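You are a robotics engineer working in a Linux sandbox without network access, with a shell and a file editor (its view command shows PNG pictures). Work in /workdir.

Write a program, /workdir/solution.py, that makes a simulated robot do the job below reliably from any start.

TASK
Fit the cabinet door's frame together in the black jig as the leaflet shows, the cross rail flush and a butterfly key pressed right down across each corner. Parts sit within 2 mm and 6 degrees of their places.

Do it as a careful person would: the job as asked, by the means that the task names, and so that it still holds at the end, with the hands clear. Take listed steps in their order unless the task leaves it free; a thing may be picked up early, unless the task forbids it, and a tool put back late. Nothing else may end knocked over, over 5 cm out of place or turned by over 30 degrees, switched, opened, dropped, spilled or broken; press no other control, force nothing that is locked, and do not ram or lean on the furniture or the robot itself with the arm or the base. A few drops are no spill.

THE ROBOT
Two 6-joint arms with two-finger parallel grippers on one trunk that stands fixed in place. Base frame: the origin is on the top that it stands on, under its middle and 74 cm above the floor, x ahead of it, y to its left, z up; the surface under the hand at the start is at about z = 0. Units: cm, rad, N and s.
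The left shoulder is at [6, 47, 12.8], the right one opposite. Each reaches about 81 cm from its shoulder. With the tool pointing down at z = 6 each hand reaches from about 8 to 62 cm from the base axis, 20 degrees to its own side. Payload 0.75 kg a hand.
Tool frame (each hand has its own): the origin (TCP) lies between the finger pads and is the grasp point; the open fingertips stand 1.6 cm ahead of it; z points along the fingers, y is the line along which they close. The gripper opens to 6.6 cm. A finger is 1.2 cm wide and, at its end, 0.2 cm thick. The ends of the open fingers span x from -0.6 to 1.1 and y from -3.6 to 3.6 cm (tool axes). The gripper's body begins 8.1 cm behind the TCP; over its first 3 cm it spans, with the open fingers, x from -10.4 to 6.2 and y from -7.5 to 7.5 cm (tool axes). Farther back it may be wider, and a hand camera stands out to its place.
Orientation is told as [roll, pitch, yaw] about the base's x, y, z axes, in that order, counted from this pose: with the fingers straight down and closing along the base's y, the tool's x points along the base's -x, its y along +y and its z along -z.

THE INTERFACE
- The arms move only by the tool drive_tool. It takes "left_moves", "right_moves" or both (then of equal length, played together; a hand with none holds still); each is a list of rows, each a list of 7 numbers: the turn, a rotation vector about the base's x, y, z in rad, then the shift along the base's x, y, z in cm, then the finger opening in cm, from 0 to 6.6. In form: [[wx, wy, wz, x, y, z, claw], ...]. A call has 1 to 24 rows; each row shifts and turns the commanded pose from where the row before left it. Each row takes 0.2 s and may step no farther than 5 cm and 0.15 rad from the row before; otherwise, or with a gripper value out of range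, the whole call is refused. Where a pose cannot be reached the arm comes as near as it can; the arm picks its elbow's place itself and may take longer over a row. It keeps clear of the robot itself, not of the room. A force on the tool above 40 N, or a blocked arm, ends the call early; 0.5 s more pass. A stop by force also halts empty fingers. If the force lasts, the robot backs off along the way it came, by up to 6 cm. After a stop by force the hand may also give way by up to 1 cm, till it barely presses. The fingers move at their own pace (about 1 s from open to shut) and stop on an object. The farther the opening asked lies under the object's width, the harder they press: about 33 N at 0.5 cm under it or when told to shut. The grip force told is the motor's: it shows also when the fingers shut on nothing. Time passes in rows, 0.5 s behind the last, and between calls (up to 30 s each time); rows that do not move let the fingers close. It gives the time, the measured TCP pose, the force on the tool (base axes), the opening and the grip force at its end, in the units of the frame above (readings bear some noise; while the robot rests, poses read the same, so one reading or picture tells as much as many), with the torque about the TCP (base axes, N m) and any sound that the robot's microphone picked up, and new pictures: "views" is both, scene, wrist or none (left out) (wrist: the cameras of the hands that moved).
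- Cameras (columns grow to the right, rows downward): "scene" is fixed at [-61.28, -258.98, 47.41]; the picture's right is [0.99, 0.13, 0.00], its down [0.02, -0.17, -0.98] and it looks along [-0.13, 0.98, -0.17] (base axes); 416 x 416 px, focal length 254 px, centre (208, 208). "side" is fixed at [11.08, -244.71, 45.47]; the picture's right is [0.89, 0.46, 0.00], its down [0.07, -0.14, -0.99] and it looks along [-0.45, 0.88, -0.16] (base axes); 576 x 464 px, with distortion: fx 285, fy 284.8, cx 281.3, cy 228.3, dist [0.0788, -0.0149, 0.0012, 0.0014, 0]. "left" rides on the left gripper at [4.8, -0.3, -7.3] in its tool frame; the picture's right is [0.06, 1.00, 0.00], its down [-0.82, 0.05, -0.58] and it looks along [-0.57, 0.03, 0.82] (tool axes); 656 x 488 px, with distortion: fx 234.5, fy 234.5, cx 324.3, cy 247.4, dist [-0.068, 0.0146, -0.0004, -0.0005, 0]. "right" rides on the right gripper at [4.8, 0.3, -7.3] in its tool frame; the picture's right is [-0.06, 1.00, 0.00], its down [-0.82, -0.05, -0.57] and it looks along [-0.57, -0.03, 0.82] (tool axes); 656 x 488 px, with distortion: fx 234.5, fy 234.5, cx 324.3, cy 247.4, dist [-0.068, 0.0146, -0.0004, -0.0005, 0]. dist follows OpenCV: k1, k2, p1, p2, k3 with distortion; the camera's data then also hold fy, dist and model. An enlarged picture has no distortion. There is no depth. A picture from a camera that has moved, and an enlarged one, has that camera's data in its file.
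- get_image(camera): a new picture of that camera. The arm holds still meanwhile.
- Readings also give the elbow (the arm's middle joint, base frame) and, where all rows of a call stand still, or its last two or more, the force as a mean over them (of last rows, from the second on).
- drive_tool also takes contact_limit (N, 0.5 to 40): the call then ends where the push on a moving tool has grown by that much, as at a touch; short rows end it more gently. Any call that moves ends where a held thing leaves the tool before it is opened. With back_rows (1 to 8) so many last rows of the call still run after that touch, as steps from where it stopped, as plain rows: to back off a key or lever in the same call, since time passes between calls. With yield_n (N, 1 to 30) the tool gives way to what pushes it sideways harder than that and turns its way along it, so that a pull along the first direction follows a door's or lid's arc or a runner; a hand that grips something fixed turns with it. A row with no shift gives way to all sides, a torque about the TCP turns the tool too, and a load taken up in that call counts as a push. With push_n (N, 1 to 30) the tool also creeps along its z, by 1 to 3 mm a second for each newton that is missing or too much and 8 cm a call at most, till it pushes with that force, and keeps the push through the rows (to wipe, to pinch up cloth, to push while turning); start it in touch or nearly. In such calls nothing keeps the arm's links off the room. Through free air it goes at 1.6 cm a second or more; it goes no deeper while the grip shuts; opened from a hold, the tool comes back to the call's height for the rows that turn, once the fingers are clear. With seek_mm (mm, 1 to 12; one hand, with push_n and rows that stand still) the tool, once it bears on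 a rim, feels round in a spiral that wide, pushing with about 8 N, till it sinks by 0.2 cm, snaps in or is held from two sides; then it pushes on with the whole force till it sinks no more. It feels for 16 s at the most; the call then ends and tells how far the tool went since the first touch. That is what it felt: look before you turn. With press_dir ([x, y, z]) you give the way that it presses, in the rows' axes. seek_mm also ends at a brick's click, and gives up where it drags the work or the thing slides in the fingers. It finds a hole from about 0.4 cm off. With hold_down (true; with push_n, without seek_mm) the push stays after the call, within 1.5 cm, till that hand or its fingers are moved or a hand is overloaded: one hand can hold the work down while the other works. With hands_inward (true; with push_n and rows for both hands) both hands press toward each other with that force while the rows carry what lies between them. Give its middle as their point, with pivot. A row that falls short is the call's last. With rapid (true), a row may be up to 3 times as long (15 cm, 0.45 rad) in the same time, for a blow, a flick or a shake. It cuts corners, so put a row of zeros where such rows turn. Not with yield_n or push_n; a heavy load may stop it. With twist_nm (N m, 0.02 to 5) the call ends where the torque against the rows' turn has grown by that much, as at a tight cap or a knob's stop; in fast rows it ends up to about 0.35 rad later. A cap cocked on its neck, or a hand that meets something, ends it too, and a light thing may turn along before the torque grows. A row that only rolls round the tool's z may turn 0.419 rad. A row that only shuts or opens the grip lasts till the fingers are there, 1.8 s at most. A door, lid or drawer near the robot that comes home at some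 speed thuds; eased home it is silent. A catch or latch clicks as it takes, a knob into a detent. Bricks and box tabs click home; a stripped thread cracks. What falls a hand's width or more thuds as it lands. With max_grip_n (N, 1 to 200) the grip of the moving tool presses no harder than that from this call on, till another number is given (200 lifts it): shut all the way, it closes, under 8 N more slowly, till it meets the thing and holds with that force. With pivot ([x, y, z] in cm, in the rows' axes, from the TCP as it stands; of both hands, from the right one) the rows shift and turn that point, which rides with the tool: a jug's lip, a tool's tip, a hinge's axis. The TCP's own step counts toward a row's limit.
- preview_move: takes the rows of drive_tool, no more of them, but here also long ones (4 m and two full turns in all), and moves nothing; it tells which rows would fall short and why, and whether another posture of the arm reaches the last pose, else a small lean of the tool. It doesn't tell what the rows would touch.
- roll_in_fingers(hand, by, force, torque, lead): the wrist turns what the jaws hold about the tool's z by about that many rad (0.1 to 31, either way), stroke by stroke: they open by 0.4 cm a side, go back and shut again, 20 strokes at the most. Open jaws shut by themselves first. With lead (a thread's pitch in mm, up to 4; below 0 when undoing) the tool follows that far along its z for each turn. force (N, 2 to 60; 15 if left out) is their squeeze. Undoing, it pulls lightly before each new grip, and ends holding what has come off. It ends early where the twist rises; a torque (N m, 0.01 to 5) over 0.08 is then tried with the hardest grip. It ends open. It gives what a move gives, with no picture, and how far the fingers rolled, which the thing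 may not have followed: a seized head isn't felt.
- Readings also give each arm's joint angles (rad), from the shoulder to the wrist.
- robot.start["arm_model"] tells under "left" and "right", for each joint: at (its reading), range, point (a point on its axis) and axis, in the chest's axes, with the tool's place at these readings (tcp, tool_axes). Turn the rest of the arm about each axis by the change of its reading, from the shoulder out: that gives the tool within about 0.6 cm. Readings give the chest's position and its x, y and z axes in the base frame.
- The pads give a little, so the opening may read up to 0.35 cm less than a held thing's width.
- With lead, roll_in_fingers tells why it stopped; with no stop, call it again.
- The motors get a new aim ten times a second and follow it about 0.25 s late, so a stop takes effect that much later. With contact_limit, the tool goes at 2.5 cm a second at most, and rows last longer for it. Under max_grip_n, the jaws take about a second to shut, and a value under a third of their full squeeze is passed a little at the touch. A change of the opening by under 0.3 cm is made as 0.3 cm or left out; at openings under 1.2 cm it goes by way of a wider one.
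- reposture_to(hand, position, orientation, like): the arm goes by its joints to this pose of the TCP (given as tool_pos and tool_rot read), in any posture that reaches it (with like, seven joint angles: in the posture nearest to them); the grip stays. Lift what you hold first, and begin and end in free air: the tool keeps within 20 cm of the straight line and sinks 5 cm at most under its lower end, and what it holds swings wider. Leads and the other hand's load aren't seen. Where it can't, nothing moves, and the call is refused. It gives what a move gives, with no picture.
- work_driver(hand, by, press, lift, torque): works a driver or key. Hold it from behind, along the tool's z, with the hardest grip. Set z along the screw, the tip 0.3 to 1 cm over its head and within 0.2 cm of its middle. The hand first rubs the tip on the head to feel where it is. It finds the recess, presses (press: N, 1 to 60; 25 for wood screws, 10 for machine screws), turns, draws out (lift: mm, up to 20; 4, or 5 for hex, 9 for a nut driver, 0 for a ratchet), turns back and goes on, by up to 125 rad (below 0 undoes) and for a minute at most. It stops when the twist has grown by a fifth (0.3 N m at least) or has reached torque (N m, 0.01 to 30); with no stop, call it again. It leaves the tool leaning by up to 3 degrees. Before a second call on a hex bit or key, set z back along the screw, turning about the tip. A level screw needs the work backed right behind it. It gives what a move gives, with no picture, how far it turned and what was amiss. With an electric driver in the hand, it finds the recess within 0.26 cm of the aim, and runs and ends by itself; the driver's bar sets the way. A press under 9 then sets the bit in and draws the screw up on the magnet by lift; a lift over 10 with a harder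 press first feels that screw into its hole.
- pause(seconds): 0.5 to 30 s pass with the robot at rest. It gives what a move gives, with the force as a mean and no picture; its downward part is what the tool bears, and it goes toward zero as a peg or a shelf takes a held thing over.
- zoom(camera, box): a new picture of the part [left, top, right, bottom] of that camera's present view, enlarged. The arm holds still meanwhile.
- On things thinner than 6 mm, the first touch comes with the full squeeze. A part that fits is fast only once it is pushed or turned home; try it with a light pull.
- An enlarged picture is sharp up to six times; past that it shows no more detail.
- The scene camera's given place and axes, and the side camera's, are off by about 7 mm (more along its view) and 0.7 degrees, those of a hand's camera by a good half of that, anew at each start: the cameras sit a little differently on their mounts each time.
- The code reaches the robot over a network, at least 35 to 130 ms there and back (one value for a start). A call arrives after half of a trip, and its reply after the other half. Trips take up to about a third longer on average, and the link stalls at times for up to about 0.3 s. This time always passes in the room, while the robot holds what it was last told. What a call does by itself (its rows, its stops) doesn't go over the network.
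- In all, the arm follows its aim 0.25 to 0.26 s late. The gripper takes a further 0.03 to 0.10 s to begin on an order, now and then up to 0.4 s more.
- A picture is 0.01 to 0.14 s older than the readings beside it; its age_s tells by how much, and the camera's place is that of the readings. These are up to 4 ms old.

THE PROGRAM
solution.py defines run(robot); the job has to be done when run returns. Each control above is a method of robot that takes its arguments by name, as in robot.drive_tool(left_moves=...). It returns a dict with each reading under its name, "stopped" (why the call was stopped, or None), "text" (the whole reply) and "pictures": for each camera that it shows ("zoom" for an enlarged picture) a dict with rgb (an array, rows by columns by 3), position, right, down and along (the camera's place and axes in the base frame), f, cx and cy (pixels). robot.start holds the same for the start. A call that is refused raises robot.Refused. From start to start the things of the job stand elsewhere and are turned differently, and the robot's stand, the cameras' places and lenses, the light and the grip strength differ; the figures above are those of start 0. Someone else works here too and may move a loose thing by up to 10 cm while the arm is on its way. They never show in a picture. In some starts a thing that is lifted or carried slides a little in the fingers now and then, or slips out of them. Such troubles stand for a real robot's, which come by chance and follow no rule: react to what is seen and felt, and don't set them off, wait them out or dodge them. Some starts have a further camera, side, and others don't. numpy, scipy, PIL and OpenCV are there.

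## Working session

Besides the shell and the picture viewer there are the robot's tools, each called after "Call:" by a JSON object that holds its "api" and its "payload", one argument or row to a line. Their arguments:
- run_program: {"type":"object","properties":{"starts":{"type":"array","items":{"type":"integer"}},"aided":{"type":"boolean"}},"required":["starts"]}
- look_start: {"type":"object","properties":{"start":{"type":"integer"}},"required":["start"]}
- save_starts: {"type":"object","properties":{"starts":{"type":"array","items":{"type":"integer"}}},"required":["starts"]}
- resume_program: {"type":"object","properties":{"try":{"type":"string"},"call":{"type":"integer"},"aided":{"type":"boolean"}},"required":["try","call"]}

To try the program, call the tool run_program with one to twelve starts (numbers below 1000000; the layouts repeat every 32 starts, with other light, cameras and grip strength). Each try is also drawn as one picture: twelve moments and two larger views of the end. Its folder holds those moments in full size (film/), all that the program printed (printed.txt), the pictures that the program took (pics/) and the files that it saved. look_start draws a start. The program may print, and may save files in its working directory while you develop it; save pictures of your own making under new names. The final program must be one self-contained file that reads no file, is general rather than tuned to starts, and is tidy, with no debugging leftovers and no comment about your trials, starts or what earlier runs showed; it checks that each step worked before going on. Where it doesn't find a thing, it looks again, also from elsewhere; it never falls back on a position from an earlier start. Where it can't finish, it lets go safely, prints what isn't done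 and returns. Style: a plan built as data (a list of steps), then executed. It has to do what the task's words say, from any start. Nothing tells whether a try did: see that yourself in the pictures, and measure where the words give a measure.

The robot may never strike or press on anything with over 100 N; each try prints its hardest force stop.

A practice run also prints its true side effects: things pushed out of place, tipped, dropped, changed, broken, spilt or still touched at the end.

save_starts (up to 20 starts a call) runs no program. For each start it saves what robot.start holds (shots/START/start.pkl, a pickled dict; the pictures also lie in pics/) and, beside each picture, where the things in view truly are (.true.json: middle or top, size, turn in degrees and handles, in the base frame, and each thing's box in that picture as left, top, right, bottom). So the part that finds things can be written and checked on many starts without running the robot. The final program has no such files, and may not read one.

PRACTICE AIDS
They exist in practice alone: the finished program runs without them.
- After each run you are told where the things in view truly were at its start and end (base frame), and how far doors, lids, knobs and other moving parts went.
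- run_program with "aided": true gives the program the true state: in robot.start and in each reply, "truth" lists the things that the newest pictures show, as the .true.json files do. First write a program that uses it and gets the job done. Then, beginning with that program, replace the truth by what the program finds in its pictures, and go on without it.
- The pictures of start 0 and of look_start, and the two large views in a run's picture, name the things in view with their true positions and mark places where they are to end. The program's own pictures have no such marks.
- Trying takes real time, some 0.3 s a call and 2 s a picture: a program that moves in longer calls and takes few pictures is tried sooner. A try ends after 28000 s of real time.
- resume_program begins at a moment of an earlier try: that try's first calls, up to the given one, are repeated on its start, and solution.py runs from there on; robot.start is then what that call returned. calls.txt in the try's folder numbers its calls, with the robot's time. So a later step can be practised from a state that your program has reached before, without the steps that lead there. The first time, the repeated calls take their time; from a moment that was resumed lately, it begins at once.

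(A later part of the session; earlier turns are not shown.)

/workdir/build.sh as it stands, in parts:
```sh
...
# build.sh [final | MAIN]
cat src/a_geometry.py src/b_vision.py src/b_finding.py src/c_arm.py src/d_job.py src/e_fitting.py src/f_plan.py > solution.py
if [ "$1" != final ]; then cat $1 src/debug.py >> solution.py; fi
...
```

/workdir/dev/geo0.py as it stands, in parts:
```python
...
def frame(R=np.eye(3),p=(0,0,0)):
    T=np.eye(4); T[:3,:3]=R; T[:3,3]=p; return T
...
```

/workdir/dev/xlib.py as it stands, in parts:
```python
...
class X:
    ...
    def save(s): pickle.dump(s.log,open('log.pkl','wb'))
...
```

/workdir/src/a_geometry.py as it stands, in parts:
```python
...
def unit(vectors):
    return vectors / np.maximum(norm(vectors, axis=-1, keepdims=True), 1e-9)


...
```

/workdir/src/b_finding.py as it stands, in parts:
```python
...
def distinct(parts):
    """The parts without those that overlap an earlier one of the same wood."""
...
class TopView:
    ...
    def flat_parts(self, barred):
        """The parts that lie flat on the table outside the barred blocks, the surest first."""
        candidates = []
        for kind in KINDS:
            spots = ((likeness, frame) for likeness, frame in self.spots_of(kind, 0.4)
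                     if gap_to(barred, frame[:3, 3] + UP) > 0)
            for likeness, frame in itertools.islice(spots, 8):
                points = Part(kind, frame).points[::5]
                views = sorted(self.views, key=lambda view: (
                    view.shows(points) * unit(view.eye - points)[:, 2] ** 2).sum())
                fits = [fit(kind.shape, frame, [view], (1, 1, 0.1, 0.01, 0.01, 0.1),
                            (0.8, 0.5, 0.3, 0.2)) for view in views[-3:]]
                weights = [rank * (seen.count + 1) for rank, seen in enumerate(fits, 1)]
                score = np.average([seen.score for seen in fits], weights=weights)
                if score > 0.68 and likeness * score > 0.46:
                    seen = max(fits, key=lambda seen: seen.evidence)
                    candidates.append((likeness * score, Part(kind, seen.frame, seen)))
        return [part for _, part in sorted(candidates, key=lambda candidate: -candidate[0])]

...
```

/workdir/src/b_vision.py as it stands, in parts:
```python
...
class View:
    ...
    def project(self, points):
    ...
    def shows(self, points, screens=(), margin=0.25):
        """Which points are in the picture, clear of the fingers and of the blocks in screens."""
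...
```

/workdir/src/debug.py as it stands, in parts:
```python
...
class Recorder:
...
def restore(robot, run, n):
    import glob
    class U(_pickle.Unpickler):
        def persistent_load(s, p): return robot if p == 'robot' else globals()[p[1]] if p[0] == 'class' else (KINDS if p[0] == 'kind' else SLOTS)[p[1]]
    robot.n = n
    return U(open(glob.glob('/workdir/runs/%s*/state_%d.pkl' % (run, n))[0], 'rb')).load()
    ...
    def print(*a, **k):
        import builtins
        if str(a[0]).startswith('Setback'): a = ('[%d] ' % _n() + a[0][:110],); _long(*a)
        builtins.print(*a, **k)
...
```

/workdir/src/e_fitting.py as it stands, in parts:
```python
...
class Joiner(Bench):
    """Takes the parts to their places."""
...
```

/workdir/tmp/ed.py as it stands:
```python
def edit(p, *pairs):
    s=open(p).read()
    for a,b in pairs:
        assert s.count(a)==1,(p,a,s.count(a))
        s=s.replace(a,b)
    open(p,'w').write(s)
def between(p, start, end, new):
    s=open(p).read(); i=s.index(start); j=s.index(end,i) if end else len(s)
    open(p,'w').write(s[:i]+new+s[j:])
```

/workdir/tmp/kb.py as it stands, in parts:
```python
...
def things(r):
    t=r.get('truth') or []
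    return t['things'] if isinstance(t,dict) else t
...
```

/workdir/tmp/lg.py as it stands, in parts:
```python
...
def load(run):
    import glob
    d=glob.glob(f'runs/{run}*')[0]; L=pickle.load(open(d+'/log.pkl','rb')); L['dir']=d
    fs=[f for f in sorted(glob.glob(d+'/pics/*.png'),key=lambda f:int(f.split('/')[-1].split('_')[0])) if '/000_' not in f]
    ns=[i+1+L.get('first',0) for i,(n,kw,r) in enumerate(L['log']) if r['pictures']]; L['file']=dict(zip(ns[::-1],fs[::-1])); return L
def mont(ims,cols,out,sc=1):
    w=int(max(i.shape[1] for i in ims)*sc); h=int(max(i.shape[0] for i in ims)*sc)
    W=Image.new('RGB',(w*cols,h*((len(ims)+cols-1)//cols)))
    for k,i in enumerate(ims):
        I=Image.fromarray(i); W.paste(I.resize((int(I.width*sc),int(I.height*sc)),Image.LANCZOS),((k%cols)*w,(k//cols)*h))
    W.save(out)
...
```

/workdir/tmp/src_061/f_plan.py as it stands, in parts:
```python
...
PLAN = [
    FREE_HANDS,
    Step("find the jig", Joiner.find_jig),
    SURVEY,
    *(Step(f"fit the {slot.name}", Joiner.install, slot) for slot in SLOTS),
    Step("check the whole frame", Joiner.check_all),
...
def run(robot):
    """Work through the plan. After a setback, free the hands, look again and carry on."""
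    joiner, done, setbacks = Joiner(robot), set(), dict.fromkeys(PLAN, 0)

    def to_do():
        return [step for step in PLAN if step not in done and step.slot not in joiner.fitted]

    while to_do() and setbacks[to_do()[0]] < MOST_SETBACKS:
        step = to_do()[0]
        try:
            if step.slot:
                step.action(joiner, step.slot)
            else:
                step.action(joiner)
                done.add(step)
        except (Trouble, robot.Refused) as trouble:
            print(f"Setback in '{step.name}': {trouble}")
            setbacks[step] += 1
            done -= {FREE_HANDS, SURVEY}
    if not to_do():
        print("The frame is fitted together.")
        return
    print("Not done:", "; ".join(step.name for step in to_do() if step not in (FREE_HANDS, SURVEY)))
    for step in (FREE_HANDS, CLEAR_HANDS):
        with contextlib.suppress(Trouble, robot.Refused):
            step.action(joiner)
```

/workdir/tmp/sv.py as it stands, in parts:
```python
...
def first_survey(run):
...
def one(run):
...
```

View /workdir/tmp/b.png

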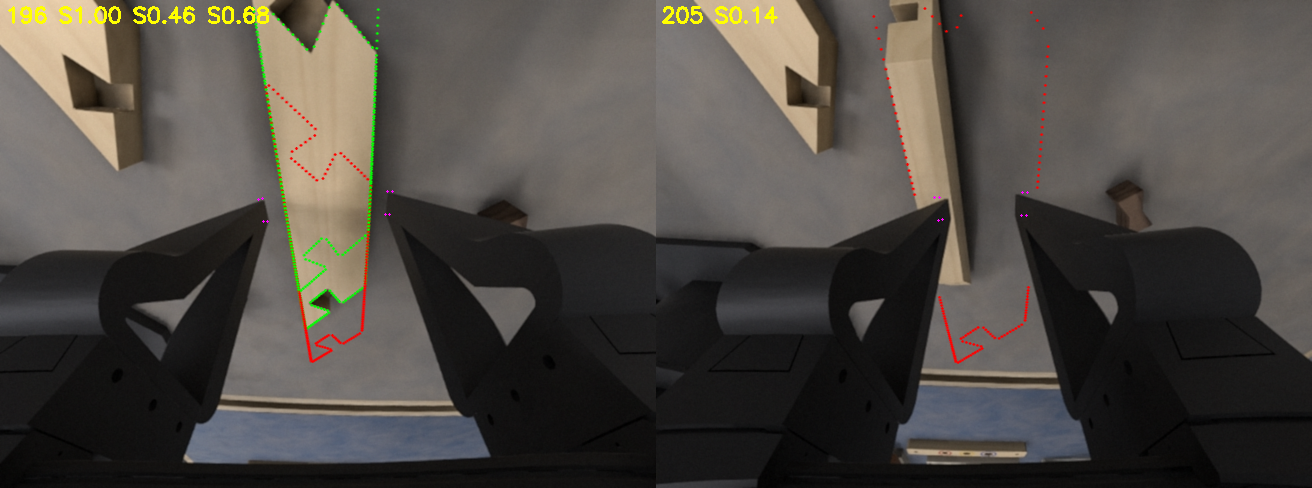

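```bash
cd /workdir && python - <<'EOF'
import sys; sys.path[:0]=['tmp']
from lg import *; from kb import things
for run,a,b in (('064_start142',200,210),('063_start160',256,270)):
    L=load(run)
    for n in range(a,b):
        name,kw,r=L['log'][n-1]; side='right' if '142' in run else 'left'
        print(n,name,r.get('time'),r.get(side+'_tool_pos'),r.get(side+'_grip_width'),r.get(side+'_contact_force'),r.get('stopped'),[ (x['centre'],x['tilt']) for x in things(r) if 'maple side' in x['name']] if r['pictures'] else '')
EOF
```

```text
200 drive_tool 321.8 [29.06, -29.71, 2.38] 5.4 [2.4, 1.3, 3.2] None 
201 drive_tool 322.9 [28.92, -29.79, 2.21] 5.4 [2.7, -0.9, 3.9] None 
202 drive_tool 323.9 [28.92, -29.78, 1.98] 5.4 [2.2, 0.1, 3.5] None 
203 drive_tool 325.3 [28.87, -29.82, 1.9] 3.9 [4.4, 2.7, 5.1] None 
204 drive_tool 327.2 [28.92, -29.84, 7.43] 3.6 [-0.9, 0.4, -6.5] None 
205 get_image None None None None None [([25.6, -30.3, 2.4], 110), ([16.8, -19.8, 0.9], 0)]
206 reposture_to 328.1 [28.98, -29.78, 7.45] 0.0 [1.1, 0.0, 1.5] stopped (right hand): the held thing left the tool; the commanded pose is now the measured one 
207 drive_tool 329.3 [28.95, -29.77, 7.44] 1.2 [-0.5, 0.5, -0.2] None 
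208 drive_tool 330.9 [29.1, -29.76, 11.04] 1.2 [-0.3, -0.4, -5.9] None 
209 drive_tool 336.0 [25.24, -66.77, 31.88] 6.58 [-3.6, 5.3, -6.6] None 
256 drive_tool 383.1 [13.95, 0.14, 2.95] 5.39 [-0.1, -0.2, 3.2] None 
257 drive_tool 384.1 [13.89, 0.37, 2.64] 5.39 [0.0, -0.5, 3.1] None 
258 drive_tool 385.0 [13.89, 0.39, 2.42] 5.39 [0.6, -0.4, 2.1] None 
259 drive_tool 386.7 [13.92, 0.31, 2.41] 3.92 [0.0, 2.2, 3.8] None 
260 drive_tool 388.4 [13.92, 0.37, 7.88] 3.92 [0.1, -1.6, -6.0] None 
261 get_image None None None None None [([28.0, -26.0, 0.9], 0), ([13.4, -0.4, 6.3], 22)]
262 reposture_to 389.3 [14.03, 0.69, 8.06] 3.92 [-0.9, 8.1, -0.6] None 
263 drive_tool 390.5 [14.09, 0.78, 9.98] 3.92 [1.9, -1.2, -4.8] None 
264 drive_tool 394.6 [13.88, 25.22, 7.87] 3.92 [1.2, -7.7, -1.1] None 
265 drive_tool 395.6 [13.94, 25.28, 7.66] 3.92 [0.3, -4.0, 0.3] None 
266 drive_tool 396.5 [13.97, 25.23, 7.44] 3.92 [-1.1, -0.7, 2.9] None 
267 drive_tool 397.5 [13.97, 25.29, 6.96] 3.92 [-1.4, 0.7, 3.2] None 
268 drive_tool 398.4 [13.97, 25.24, 6.54] 3.92 [-1.2, -0.1, 2.4] None 
269 drive_tool 399.4 [13.97, 25.19, 6.13] 3.92 [-0.6, -0.8, 3.1] None 
```

```bash
cd /workdir && cat tmp/sv.py; grep -n "survey\|search" runs/064_start175/long.txt | cut -c1-200; grep " span " runs/064_start175/long.txt | tail -8; grep -h "survey" runs/05[3-9]*/long.txt runs/06*/long.txt | awk '{n=substr($1,2)+0} n<90 {print $3}' | sort | uniq -c
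```

```text
"""offline first surveys"""
import sys,glob,itertools; sys.path[:0]=['tmp']
from lg import *; import solution as S
from multiprocessing import Pool
class R: pass
NAMES={'long maple rail':S.RAIL,'short maple side':S.SIDE,'walnut cross rail':S.CROSS,'walnut butterfly key':S.KEY}
def first_survey(run):
    L=load(run); st=sorted(int(f.split('_')[-1][:-4]) for f in glob.glob(L['dir']+'/state_*.pkl'))
    j=S.restore(R(),run,st[0]); j=j[0] if isinstance(j,tuple) else j
    cal={n[3][0]['n'] for n in L['notes'] if n[1]=='JIG'}; views=[]; tr={}
    for i,(name,kw,r) in enumerate(L['log'][:st[0]]):
        if name=='get_image' and i+1 not in cal and i+1>min(cal):
            arm=j.arms[kw['camera']=='right']; arm.read(L['log'][i-1][2])
            views.append(S.View(arm,dict(r['pictures'][kw['camera']],rgb=np.array(Image.open(L['file'][i+1]).convert('RGB'))))); views[-1].n=i+1
            t=r.get('truth') or []
            for x in (t['things'] if isinstance(t,dict) else t):
                if x['name'] in NAMES: tr[tuple(x['centre'])]=NAMES[x['name']]
    o=j.arms[0].origin; c=S.apply(o,S.box((-4,70),(-78,60),[0]))
    return j,S.TopView(views,c.min(0),c.max(0)),[(k,S.apply(o,p)[0]) for p,k in tr.items()]
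def one(run):
    try: j,top,tr=first_survey(run)
    except Exception as e: print(run,'skip',repr(e)[:60]); return []
    out=[]; barred=[S.OVER_JIG,*j.fixed]
    for kind in S.KINDS:
        spots=(s for s in top.spots_of(kind,0.3) if S.gap_to(barred,s[1][:3,3]+S.UP)>0)
        for score,frame in itertools.islice(spots,8):
            pts=S.Part(kind,frame).points[::5]
            vs=sorted(top.views,key=lambda v:-(v.shows(pts)*S.unit(v.eye-pts)[:,2]**2).sum())[:3]
            fs=[S._fit(kind.shape,frame,[v],(1,1,0.1,0.01,0.01,0.1),(0.8,0.5,0.3,0.2)) for v in vs]
            d=min([S.norm(p[:2]-fs[0].frame[:2,3]) for k,p in tr if k is kind],default=99)
            near=min([S.norm(p[:2]-fs[0].frame[:2,3]) for k,p in tr],default=99)
            out.append((kind.name,run,'true' if d<1.2 else 'part' if near<7 else 'false',round(float(score),2),[round(float(f.score),2) for f in fs],[round(f.count/len(kind.shape.points),2) for f in fs],frame[:2,3].round().tolist()))
    return out
if __name__=='__main__':
    runs=[d[5:] for d in sorted(glob.glob('runs/*')) if int(d[5:8])>=int(sys.argv[1]) and glob.glob(d+'/log.pkl') and 'survey' in open(d+'/printed.txt').read()[:60] and load(d[5:]).get('first',0)==0]
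    print(len(runs)); pickle.dump(sum(Pool(2).map(one,runs),[]),open('tmp/sv.pkl','wb'))
1:== checkpoint search 71
6:  [76] search butterfly key 0 0 0 cpu 23 -1.0 -46.0 -1.5 t0.00 | -2.7 -40.2 -1.5 t0.00 | -22.0 -33.6 -1.5 t0.00
7:[76] survey llsscbbb tall 2 cal [6, 8]
41:== checkpoint search 247
42:  [253] search short side -16 1 4 cpu 17 0.7 -22.2 -1.4 t0.01 | -17.2 0.1 -1.5 t0.01
43:[253] survey sscbbbb tall 2 cal [12, 8]
[358] cross rail left span 2.6 cost 0.0 lean 0.00 spot 0.0 
[415] far left key right span 3.0 cost 1.0 lean 0.00 spot 0.0 RELAY -16 -0 -2
[452] far left key left span 3.0 cost 0.0 lean 0.00 spot 0.0 
[509] near left key right span 3.0 cost 1.0 lean 0.00 spot 0.0 RELAY -16 -0 -2
[546] near left key left span 3.0 cost 0.0 lean 0.00 spot 0.0 
[601] far right key right span 3.0 cost 0.0 lean 0.00 spot 0.0 
[655] near right key right span 3.4 cost 6.6 lean 0.45 spot 0.0 RELAY -16 5 -2
[690] near right key right span 3.0 cost 0.0 lean 0.00 spot 0.0 
      2 llsscbbb
     59 llsscbbbb
```

```bash
cd /workdir && export OMP_NUM_THREADS=1 OPENBLAS_NUM_THREADS=1; grep -l "survey llsscbbb tall" runs/05[3-9]*/long.txt runs/06*/long.txt; python - <<'EOF'
import sys; sys.path[:0]=['tmp']
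from sv import *
import cv2
for r in one('064_start175'):
    if 'key' in r[0]: print(r)
j,top,tr=first_survey('064_start175')
print([(k.name,p.round(1)) for k,p in tr if k is S.KEY])
ims=[]
for k,p in tr:
    if k is S.KEY and p[0]>5:
        pts=p+np.zeros((1,3)); vs=sorted(top.views,key=lambda v:-(v.shows(pts)*S.unit(v.eye-pts)[:,2]**2).sum())[:4]
        for v in vs:
            u=v.project(pts)[0].astype(int); im=np.pad(v.image,((60,60),(60,60),(0,0)))[u[1]:u[1]+120,u[0]:u[0]+120].astype(np.uint8); ims.append(cv2.resize(im,None,fx=3,fy=3,interpolation=cv2.INTER_CUBIC))
mont(ims,4,'tmp/a.png')
EOF
```

```text
runs/058_start125/long.txt
runs/064_start175/long.txt
('butterfly key', '064_start175', 'true', 0.79, [0.93, 0.93, 0.9], [0.35, 0.61, 0.75], [-3.0, -40.0])
('butterfly key', '064_start175', 'true', 0.79, [0.91, 0.84, 0.89], [0.52, 0.61, 0.69], [-22.0, -34.0])
('butterfly key', '064_start175', 'true', 0.78, [0.96, 0.98, 0.98], [0.56, 0.56, 0.69], [-1.0, -46.0])
('butterfly key', '064_start175', 'false', 0.68, [0.31, 0.45, 0.2], [0.48, 0.61, 0.61], [-4.0, 45.0])
('butterfly key', '064_start175', 'false', 0.65, [0.36, 0.39, 0.53], [0.35, 0.61, 0.34], [-7.0, -53.0])
('butterfly key', '064_start175', 'false', 0.63, [0.6, 0.32, 0.52], [0.35, 0.61, 0.14], [-4.0, -53.0])
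('butterfly key', '064_start175', 'false', 0.63, [0.52, 0.43, 0.32], [0.61, 0.61, 0.48], [-13.0, -54.0])
('butterfly key', '064_start175', 'false', 0.62, [0.21, 0.43, 0.37], [0.48, 0.48, 0.57], [-7.0, 46.0])
[('butterfly key', array([ -1.2, -46.1,  -0.4])), ('butterfly key', array([ -2.8, -40.4,  -0.3])), ('butterfly key', array([-28. , -23. ,  -0.3])), ('butterfly key', array([-21.5, -34.1,  -0.3]))]Traceback (most recent call last):
  File "<stdin>", line 14, in <module>
  File "/workdir/tmp/lg.py", line 11, in mont
    w=int(max(i.shape[1] for i in ims)*sc); h=int(max(i.shape[0] for i in ims)*sc)
          ~~~^^^^^^^^^^^^^^^^^^^^^^^^^
ValueError: max() iterable argument is empty
```

View /workdir/tmp/a.png

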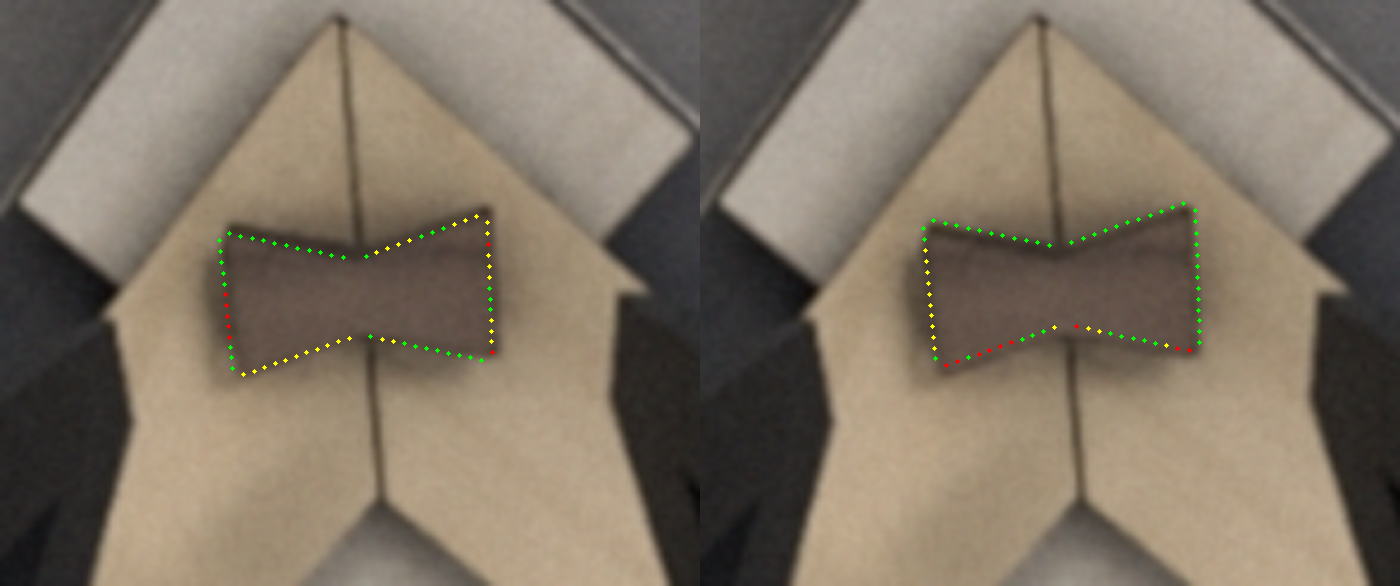

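```bash
cd /workdir && export OMP_NUM_THREADS=1 OPENBLAS_NUM_THREADS=1; sed -i 's/islice(spots,8)/islice(spots,20 if kind is S.KEY else 0)/' tmp/sv.py; python - <<'EOF'
import sys; sys.path[:0]=['tmp']
from sv import *
for run in ('064_start175','058_start125'):
    for r in one(run): print(r[1:])
    j,top,tr=first_survey(run)
    print([(p.round(1)) for k,p in tr if k is S.KEY])
    import cv2
    im=np.dstack([np.clip(top.red/.3,0,1)*(top.light<.05)*(top.red<.6),np.clip(top.light+.5,0,1),np.clip(top.light+.5,0,1)])
    Image.fromarray((im*255).astype(np.uint8)).save('tmp/t_%s.png'%run[-3:])
mont([np.array(Image.open('tmp/t_%s.png'%r)) for r in ('175','125')],2,'tmp/a.png',1.5)
EOF
```

```text
('064_start175', 'true', 0.79, [0.93, 0.93, 0.9], [0.35, 0.61, 0.75], [-3.0, -40.0])
('064_start175', 'true', 0.79, [0.91, 0.84, 0.89], [0.52, 0.61, 0.69], [-22.0, -34.0])
('064_start175', 'true', 0.78, [0.96, 0.98, 0.98], [0.56, 0.56, 0.69], [-1.0, -46.0])
('064_start175', 'false', 0.68, [0.31, 0.45, 0.2], [0.48, 0.61, 0.61], [-4.0, 45.0])
('064_start175', 'false', 0.65, [0.36, 0.39, 0.53], [0.35, 0.61, 0.34], [-7.0, -53.0])
('064_start175', 'false', 0.63, [0.6, 0.32, 0.52], [0.35, 0.61, 0.14], [-4.0, -53.0])
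('064_start175', 'false', 0.63, [0.52, 0.43, 0.32], [0.61, 0.61, 0.48], [-13.0, -54.0])
('064_start175', 'false', 0.62, [0.21, 0.43, 0.37], [0.48, 0.48, 0.57], [-7.0, 46.0])
('064_start175', 'false', 0.62, [0.66, 0.43, 0.37], [0.35, 0.61, 0.52], [-11.0, -53.0])
('064_start175', 'false', 0.6, [0.47, 0.33, 0.35], [0.61, 0.61, 0.61], [-16.0, -54.0])
('064_start175', 'false', 0.58, [0.27, 0.3, 0.4], [0.48, 0.69, 0.55], [6.0, -53.0])
('064_start175', 'false', 0.57, [0.42, 0.34, 0.15], [0.75, 0.61, 0.75], [39.0, -1.0])
('064_start175', 'false', 0.57, [0.35, 0.46, 0.33], [0.61, 0.61, 0.61], [36.0, -24.0])
('064_start175', 'part', 0.57, [0.46, 0.32, 0.56], [0.35, 0.61, 0.51], [-1.0, -53.0])
('064_start175', 'false', 0.56, [0.6, 0.34, 0.48], [0.35, 0.61, 0.69], [19.0, -53.0])
('064_start175', 'false', 0.56, [0.31, 0.52, 0.33], [0.35, 0.56, 0.61], [13.0, -53.0])
('064_start175', 'false', 0.56, [0.6, 0.39, 0.64], [0.35, 0.61, 0.56], [15.0, -53.0])
('064_start175', 'false', 0.56, [0.31, 0.45, 0.4], [0.35, 0.56, 0.61], [10.0, -53.0])
('064_start175', 'true', 0.55, [0.91, 0.9, 0.9], [0.69, 0.56, 0.69], [-28.0, -23.0])
('064_start175', 'false', 0.54, [0.25, 0.3, 0.46], [0.61, 0.61, 0.61], [36.0, 58.0])
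[array([ -1.2, -46.1,  -0.4]), array([ -2.8, -40.4,  -0.3]), array([-28. , -23. ,  -0.3]), array([-21.5, -34.1,  -0.3])]
('058_start125', 'true', 0.81, [0.91, 1.0, 0.96], [0.35, 0.61, 0.56], [9.0, -39.0])
('058_start125', 'true', 0.8, [0.91, 0.83, 0.84], [0.48, 0.48, 0.53], [-6.0, -44.0])
('058_start125', 'true', 0.77, [0.96, 0.93, 0.94], [0.35, 0.35, 0.58], [-8.0, -37.0])
('058_start125', 'true', 0.72, [0.85, 0.97, 0.36], [0.56, 0.61, 0.75], [-25.0, -26.0])
('058_start125', 'false', 0.7, [0.21, 0.53, 0.15], [0.48, 0.48, 0.75], [-7.0, 46.0])
('058_start125', 'false', 0.57, [0.3, 0.59, 0.31], [0.48, 0.61, 0.61], [-5.0, 45.0])
('058_start125', 'false', 0.56, [0.4, 0.32, 0.59], [0.35, 0.61, 0.61], [-6.0, -53.0])
('058_start125', 'false', 0.56, [0.27, 0.31, 0.34], [0.35, 0.61, 0.61], [-9.0, -53.0])
('058_start125', 'false', 0.56, [0.41, 0.39, 0.53], [0.35, 0.61, 0.69], [20.0, -53.0])
('058_start125', 'false', 0.56, [0.33, 0.44, 0.36], [0.35, 0.56, 0.61], [10.0, -53.0])
('058_start125', 'false', 0.56, [0.41, 0.59, 0.26], [0.35, 0.56, 0.61], [13.0, -53.0])
('058_start125', 'false', 0.56, [0.47, 0.64, 0.34], [0.35, 0.56, 0.61], [15.0, -53.0])
('058_start125', 'false', 0.55, [0.35, 0.41, 0.35], [0.48, 0.56, 0.69], [7.0, -53.0])
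('058_start125', 'false', 0.54, [0.57, 0.28, 0.15], [0.61, 0.75, 0.61], [37.0, 13.0])
('058_start125', 'false', 0.54, [0.47, 0.45, 0.57], [0.35, 0.61, 0.48], [-1.0, -53.0])
('058_start125', 'false', 0.54, [0.4, 0.41, 0.52], [0.61, 0.61, 0.61], [35.0, 35.0])
('058_start125', 'false', 0.54, [0.29, 0.51, 0.57], [0.35, 0.61, 0.61], [3.0, -53.0])
('058_start125', 'false', 0.52, [0.55, 0.37, 0.38], [0.61, 0.61, 0.61], [-12.0, -54.0])
('058_start125', 'false', 0.52, [0.28, 0.57, 0.3], [0.61, 0.61, 0.61], [36.0, -15.0])
('058_start125', 'part', 0.52, [0.53, 0.51, 0.6], [0.35, 0.56, 0.61], [2.0, 40.0])
[array([-24.6, -25.7,  -0.1]), array([ -5.6, -43.4,  -0.1]), array([ -7. , -37.1,  -0.1]), array([  9.7, -39.2,  -0.1])]
```

View /workdir/tmp/a.png

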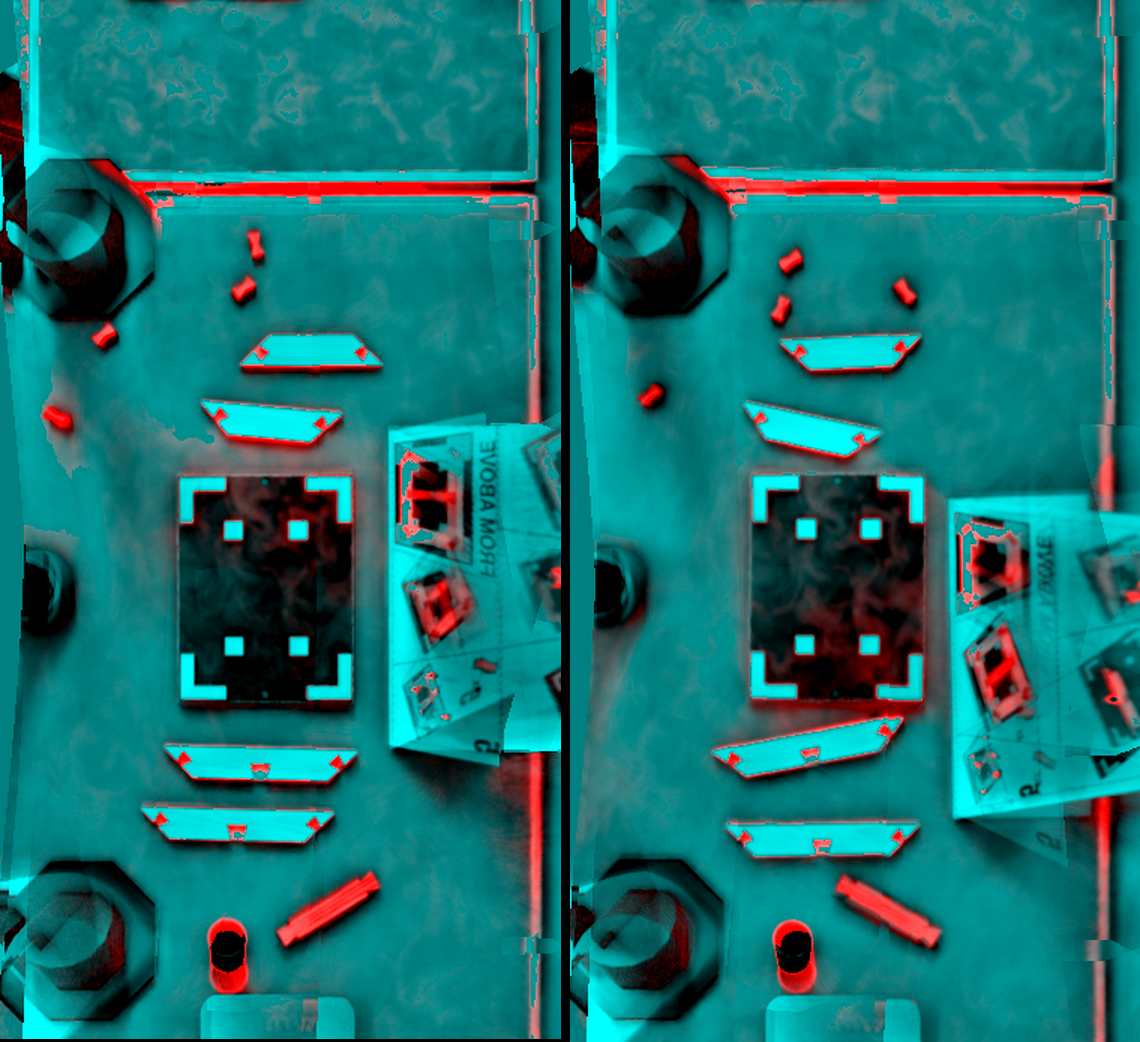

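```bash
cd /workdir && export OMP_NUM_THREADS=1 OPENBLAS_NUM_THREADS=1; python - <<'EOF'
import sys; sys.path.insert(0, 'tmp')
from ed import *
edit('src/b_finding.py', ('itertools.islice(spots, 8):', 'itertools.islice(spots, 8 * kind.count):'))
EOF
./build.sh; cat > tmp/sw.py <<'EOF'
import sys,time; sys.path[:0]=['tmp']
from sv import *
def two(run):
    j,top,tr=first_survey(run); t=time.process_time()
    P=S.distinct(top.flat_parts([S.OVER_JIG,*j.fixed])); t=time.process_time()-t
    ok=[min([S.norm(p[:2]-q.frame[:2,3]) for k,p in tr if k is q.kind],default=99)<1.5 for q in P]
    return '%s true %d false %s cpu %.0f'%(run,sum(ok),[(q.kind.name,round(q.seen.score,2),q.frame[:2,3].round().tolist()) for q,o in zip(P,ok) if not o],t)
if __name__=='__main__':
    runs=[d[5:] for d in sorted(glob.glob('runs/05[89]*')+glob.glob('runs/06[34]*')) if glob.glob(d+'/state_*') and d!='runs/059_start140']
    for r in Pool(2).map(two,runs):
        if 'true 9 false []' not in r: print(r)
    print(len(runs),r)
EOF
time python tmp/sw.py
```

```text
058_start103 true 5 false [('short side', np.float64(0.99), [23.0, -35.0]), ('butterfly key', np.float64(0.88), [-12.0, -34.0]), ('butterfly key', np.float64(0.99), [0.0, -31.0]), ('butterfly key', np.float64(0.92), [-17.0, -41.0])] cpu 6
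058_start127 true 4 false [('short side', np.float64(1.0), [-14.0, -21.0]), ('short side', np.float64(0.99), [-0.0, -28.0]), ('butterfly key', np.float64(0.94), [-1.0, -35.0]), ('butterfly key', np.float64(0.95), [10.0, -36.0]), ('butterfly key', np.float64(0.91), [-16.0, -36.0])] cpu 7
059_start139 true 7 false [('butterfly key', np.float64(0.92), [4.0, -30.0]), ('butterfly key', np.float64(0.88), [24.0, -30.0])] cpu 7
059_start142 true 7 false [('butterfly key', np.float64(0.91), [17.0, -43.0]), ('butterfly key', np.float64(0.87), [-14.0, -34.0])] cpu 6
059_start147 true 7 false [('butterfly key', np.float64(0.96), [-1.0, -47.0]), ('butterfly key', np.float64(0.89), [-27.0, -20.0])] cpu 7
059_start151 true 2 false [('long rail', np.float64(0.99), [0.0, 30.0]), ('short side', np.float64(0.98), [21.0, -33.0]), ('short side', np.float64(1.0), [-11.0, -27.0]), ('butterfly key', np.float64(0.96), [10.0, -28.0]), ('butterfly key', np.float64(0.93), [7.0, -40.0]), ('butterfly key', np.float64(0.85), [-3.0, -42.0]), ('butterfly key', np.float64(0.94), [-24.0, -34.0])] cpu 7
063_start160 true 3 false [('short side', np.float64(1.0), [3.0, -29.0]), ('short side', np.float64(0.99), [-8.0, -21.0]), ('butterfly key', np.float64(0.91), [-14.0, -40.0]), ('butterfly key', np.float64(0.94), [-11.0, -33.0]), ('butterfly key', np.float64(0.93), [7.0, -35.0]), ('butterfly key', np.float64(0.91), [-0.0, -42.0])] cpu 6
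063_start161 true 3 false [('short side', np.float64(1.0), [-6.0, -20.0]), ('short side', np.float64(0.98), [-3.0, -29.0]), ('butterfly key', np.float64(0.97), [19.0, -34.0]), ('butterfly key', np.float64(0.99), [2.0, -37.0]), ('butterfly key', np.float64(0.93), [13.0, -36.0]), ('butterfly key', np.float64(0.92), [-17.0, -28.0])] cpu 7
063_start167 true 3 false [('short side', np.float64(1.0), [-18.0, -18.0]), ('short side', np.float64(0.99), [23.0, -35.0]), ('butterfly key', np.float64(0.92), [-0.0, -25.0]), ('butterfly key', np.float64(0.86), [-12.0, -34.0]), ('butterfly key', np.float64(0.94), [-17.0, -41.0]), ('butterfly key', np.float64(0.92), [0.0, -31.0])] cpu 6
064_start142 true 4 false [('short side', np.float64(1.0), [-7.0, -25.0]), ('butterfly key', np.float64(0.89), [17.0, -43.0]), ('butterfly key', np.float64(0.92), [26.0, -29.0]), ('butterfly key', np.float64(0.85), [3.0, -27.0]), ('butterfly key', np.float64(0.87), [-14.0, -34.0])] cpu 6
064_start171 true 5 false [('short side', np.float64(0.92), [4.0, -21.0]), ('butterfly key', np.float64(1.0), [24.0, -30.0]), ('butterfly key', np.float64(1.0), [-1.0, -32.0]), ('butterfly key', np.float64(0.94), [4.0, -30.0])] cpu 6
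064_start174 true 4 false [('short side', np.float64(1.0), [-7.0, -25.0]), ('butterfly key', np.float64(0.91), [17.0, -43.0]), ('butterfly key', np.float64(0.88), [3.0, -27.0]), ('butterfly key', np.float64(0.89), [26.0, -29.0]), ('butterfly key', np.float64(0.89), [-14.0, -34.0])] cpu 6
47 064_start178 true 9 false [] cpu 6
real	3m23.558s
user	6m28.772s
sys	0m5.723s
```

```bash
cd /workdir && python - <<'EOF'
import sys; sys.path.insert(0, 'tmp')
from ed import *
edit('src/f_plan.py',
('''    joiner, done, setbacks = Joiner(robot), set(), dict.fromkeys(PLAN, 0)
''', '''    joiner, done, setbacks = Joiner(robot), set(), dict.fromkeys(PLAN, 0)
    troubles = Trouble, robot.Refused, ValueError  # the last where a measurement has no solution
'''),
('except (Trouble, robot.Refused) as trouble:', 'except troubles as trouble:'),
('contextlib.suppress(Trouble, robot.Refused)', 'contextlib.suppress(*troubles)'))
EOF
./build.sh; ls runs | head -8; ls runs/001*/pics | head -30; ls tmp/*leaf* 2>/dev/null
```

```text
003_start0
004_start0
005_start0
006_start0
007_start0
008_start0
009_start0
009_start2ls: cannot access 'runs/001*/pics': No such file or directory
```

```bash
cd /workdir && python - <<'EOF'
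import sys; sys.path[:0]=['tmp']
from lg import *; import solution as S, cv2
# rectify the leaflet's face from the views of one run that see the most of it
L=load('064_start176'); N=[n for n in L['notes'] if n[1]=='JIG'][:12]
st=sorted(int(f.split('_')[-1][:-4]) for f in __import__('glob').glob(L['dir']+'/state_*.pkl'))
class R: pass
j=S.restore(R(),'064_start176',st[0]); j=j[0] if isinstance(j,tuple) else j
ims=[np.array(Image.open(L['file'][k]).convert('RGB')) for k in sorted(L['file'])[:9]]
mont(ims,3,'tmp/a.png')
EOF
ls runs/003_start0/pics runs/004_start0/pics | head -40
```

```text
runs/003_start0/pics:
000_left.json
000_left.png
000_right.json
000_right.png
000_scene.json
000_scene.png
000_side.json
000_side.png
001_zoom.json
001_zoom.png
002_zoom.json
002_zoom.png
003_zoom.json
003_zoom.png
004_zoom.json
004_zoom.png
005_zoom.json
005_zoom.png
006_zoom.json
006_zoom.png
007_zoom.json
007_zoom.png
008_zoom.json
008_zoom.png
009_zoom.json
009_zoom.png
010_zoom.json
010_zoom.png

runs/004_start0/pics:
000_left.json
000_left.png
000_right.json
000_right.png
000_scene.json
000_scene.png
000_side.json
000_side.png
075_right.json
```

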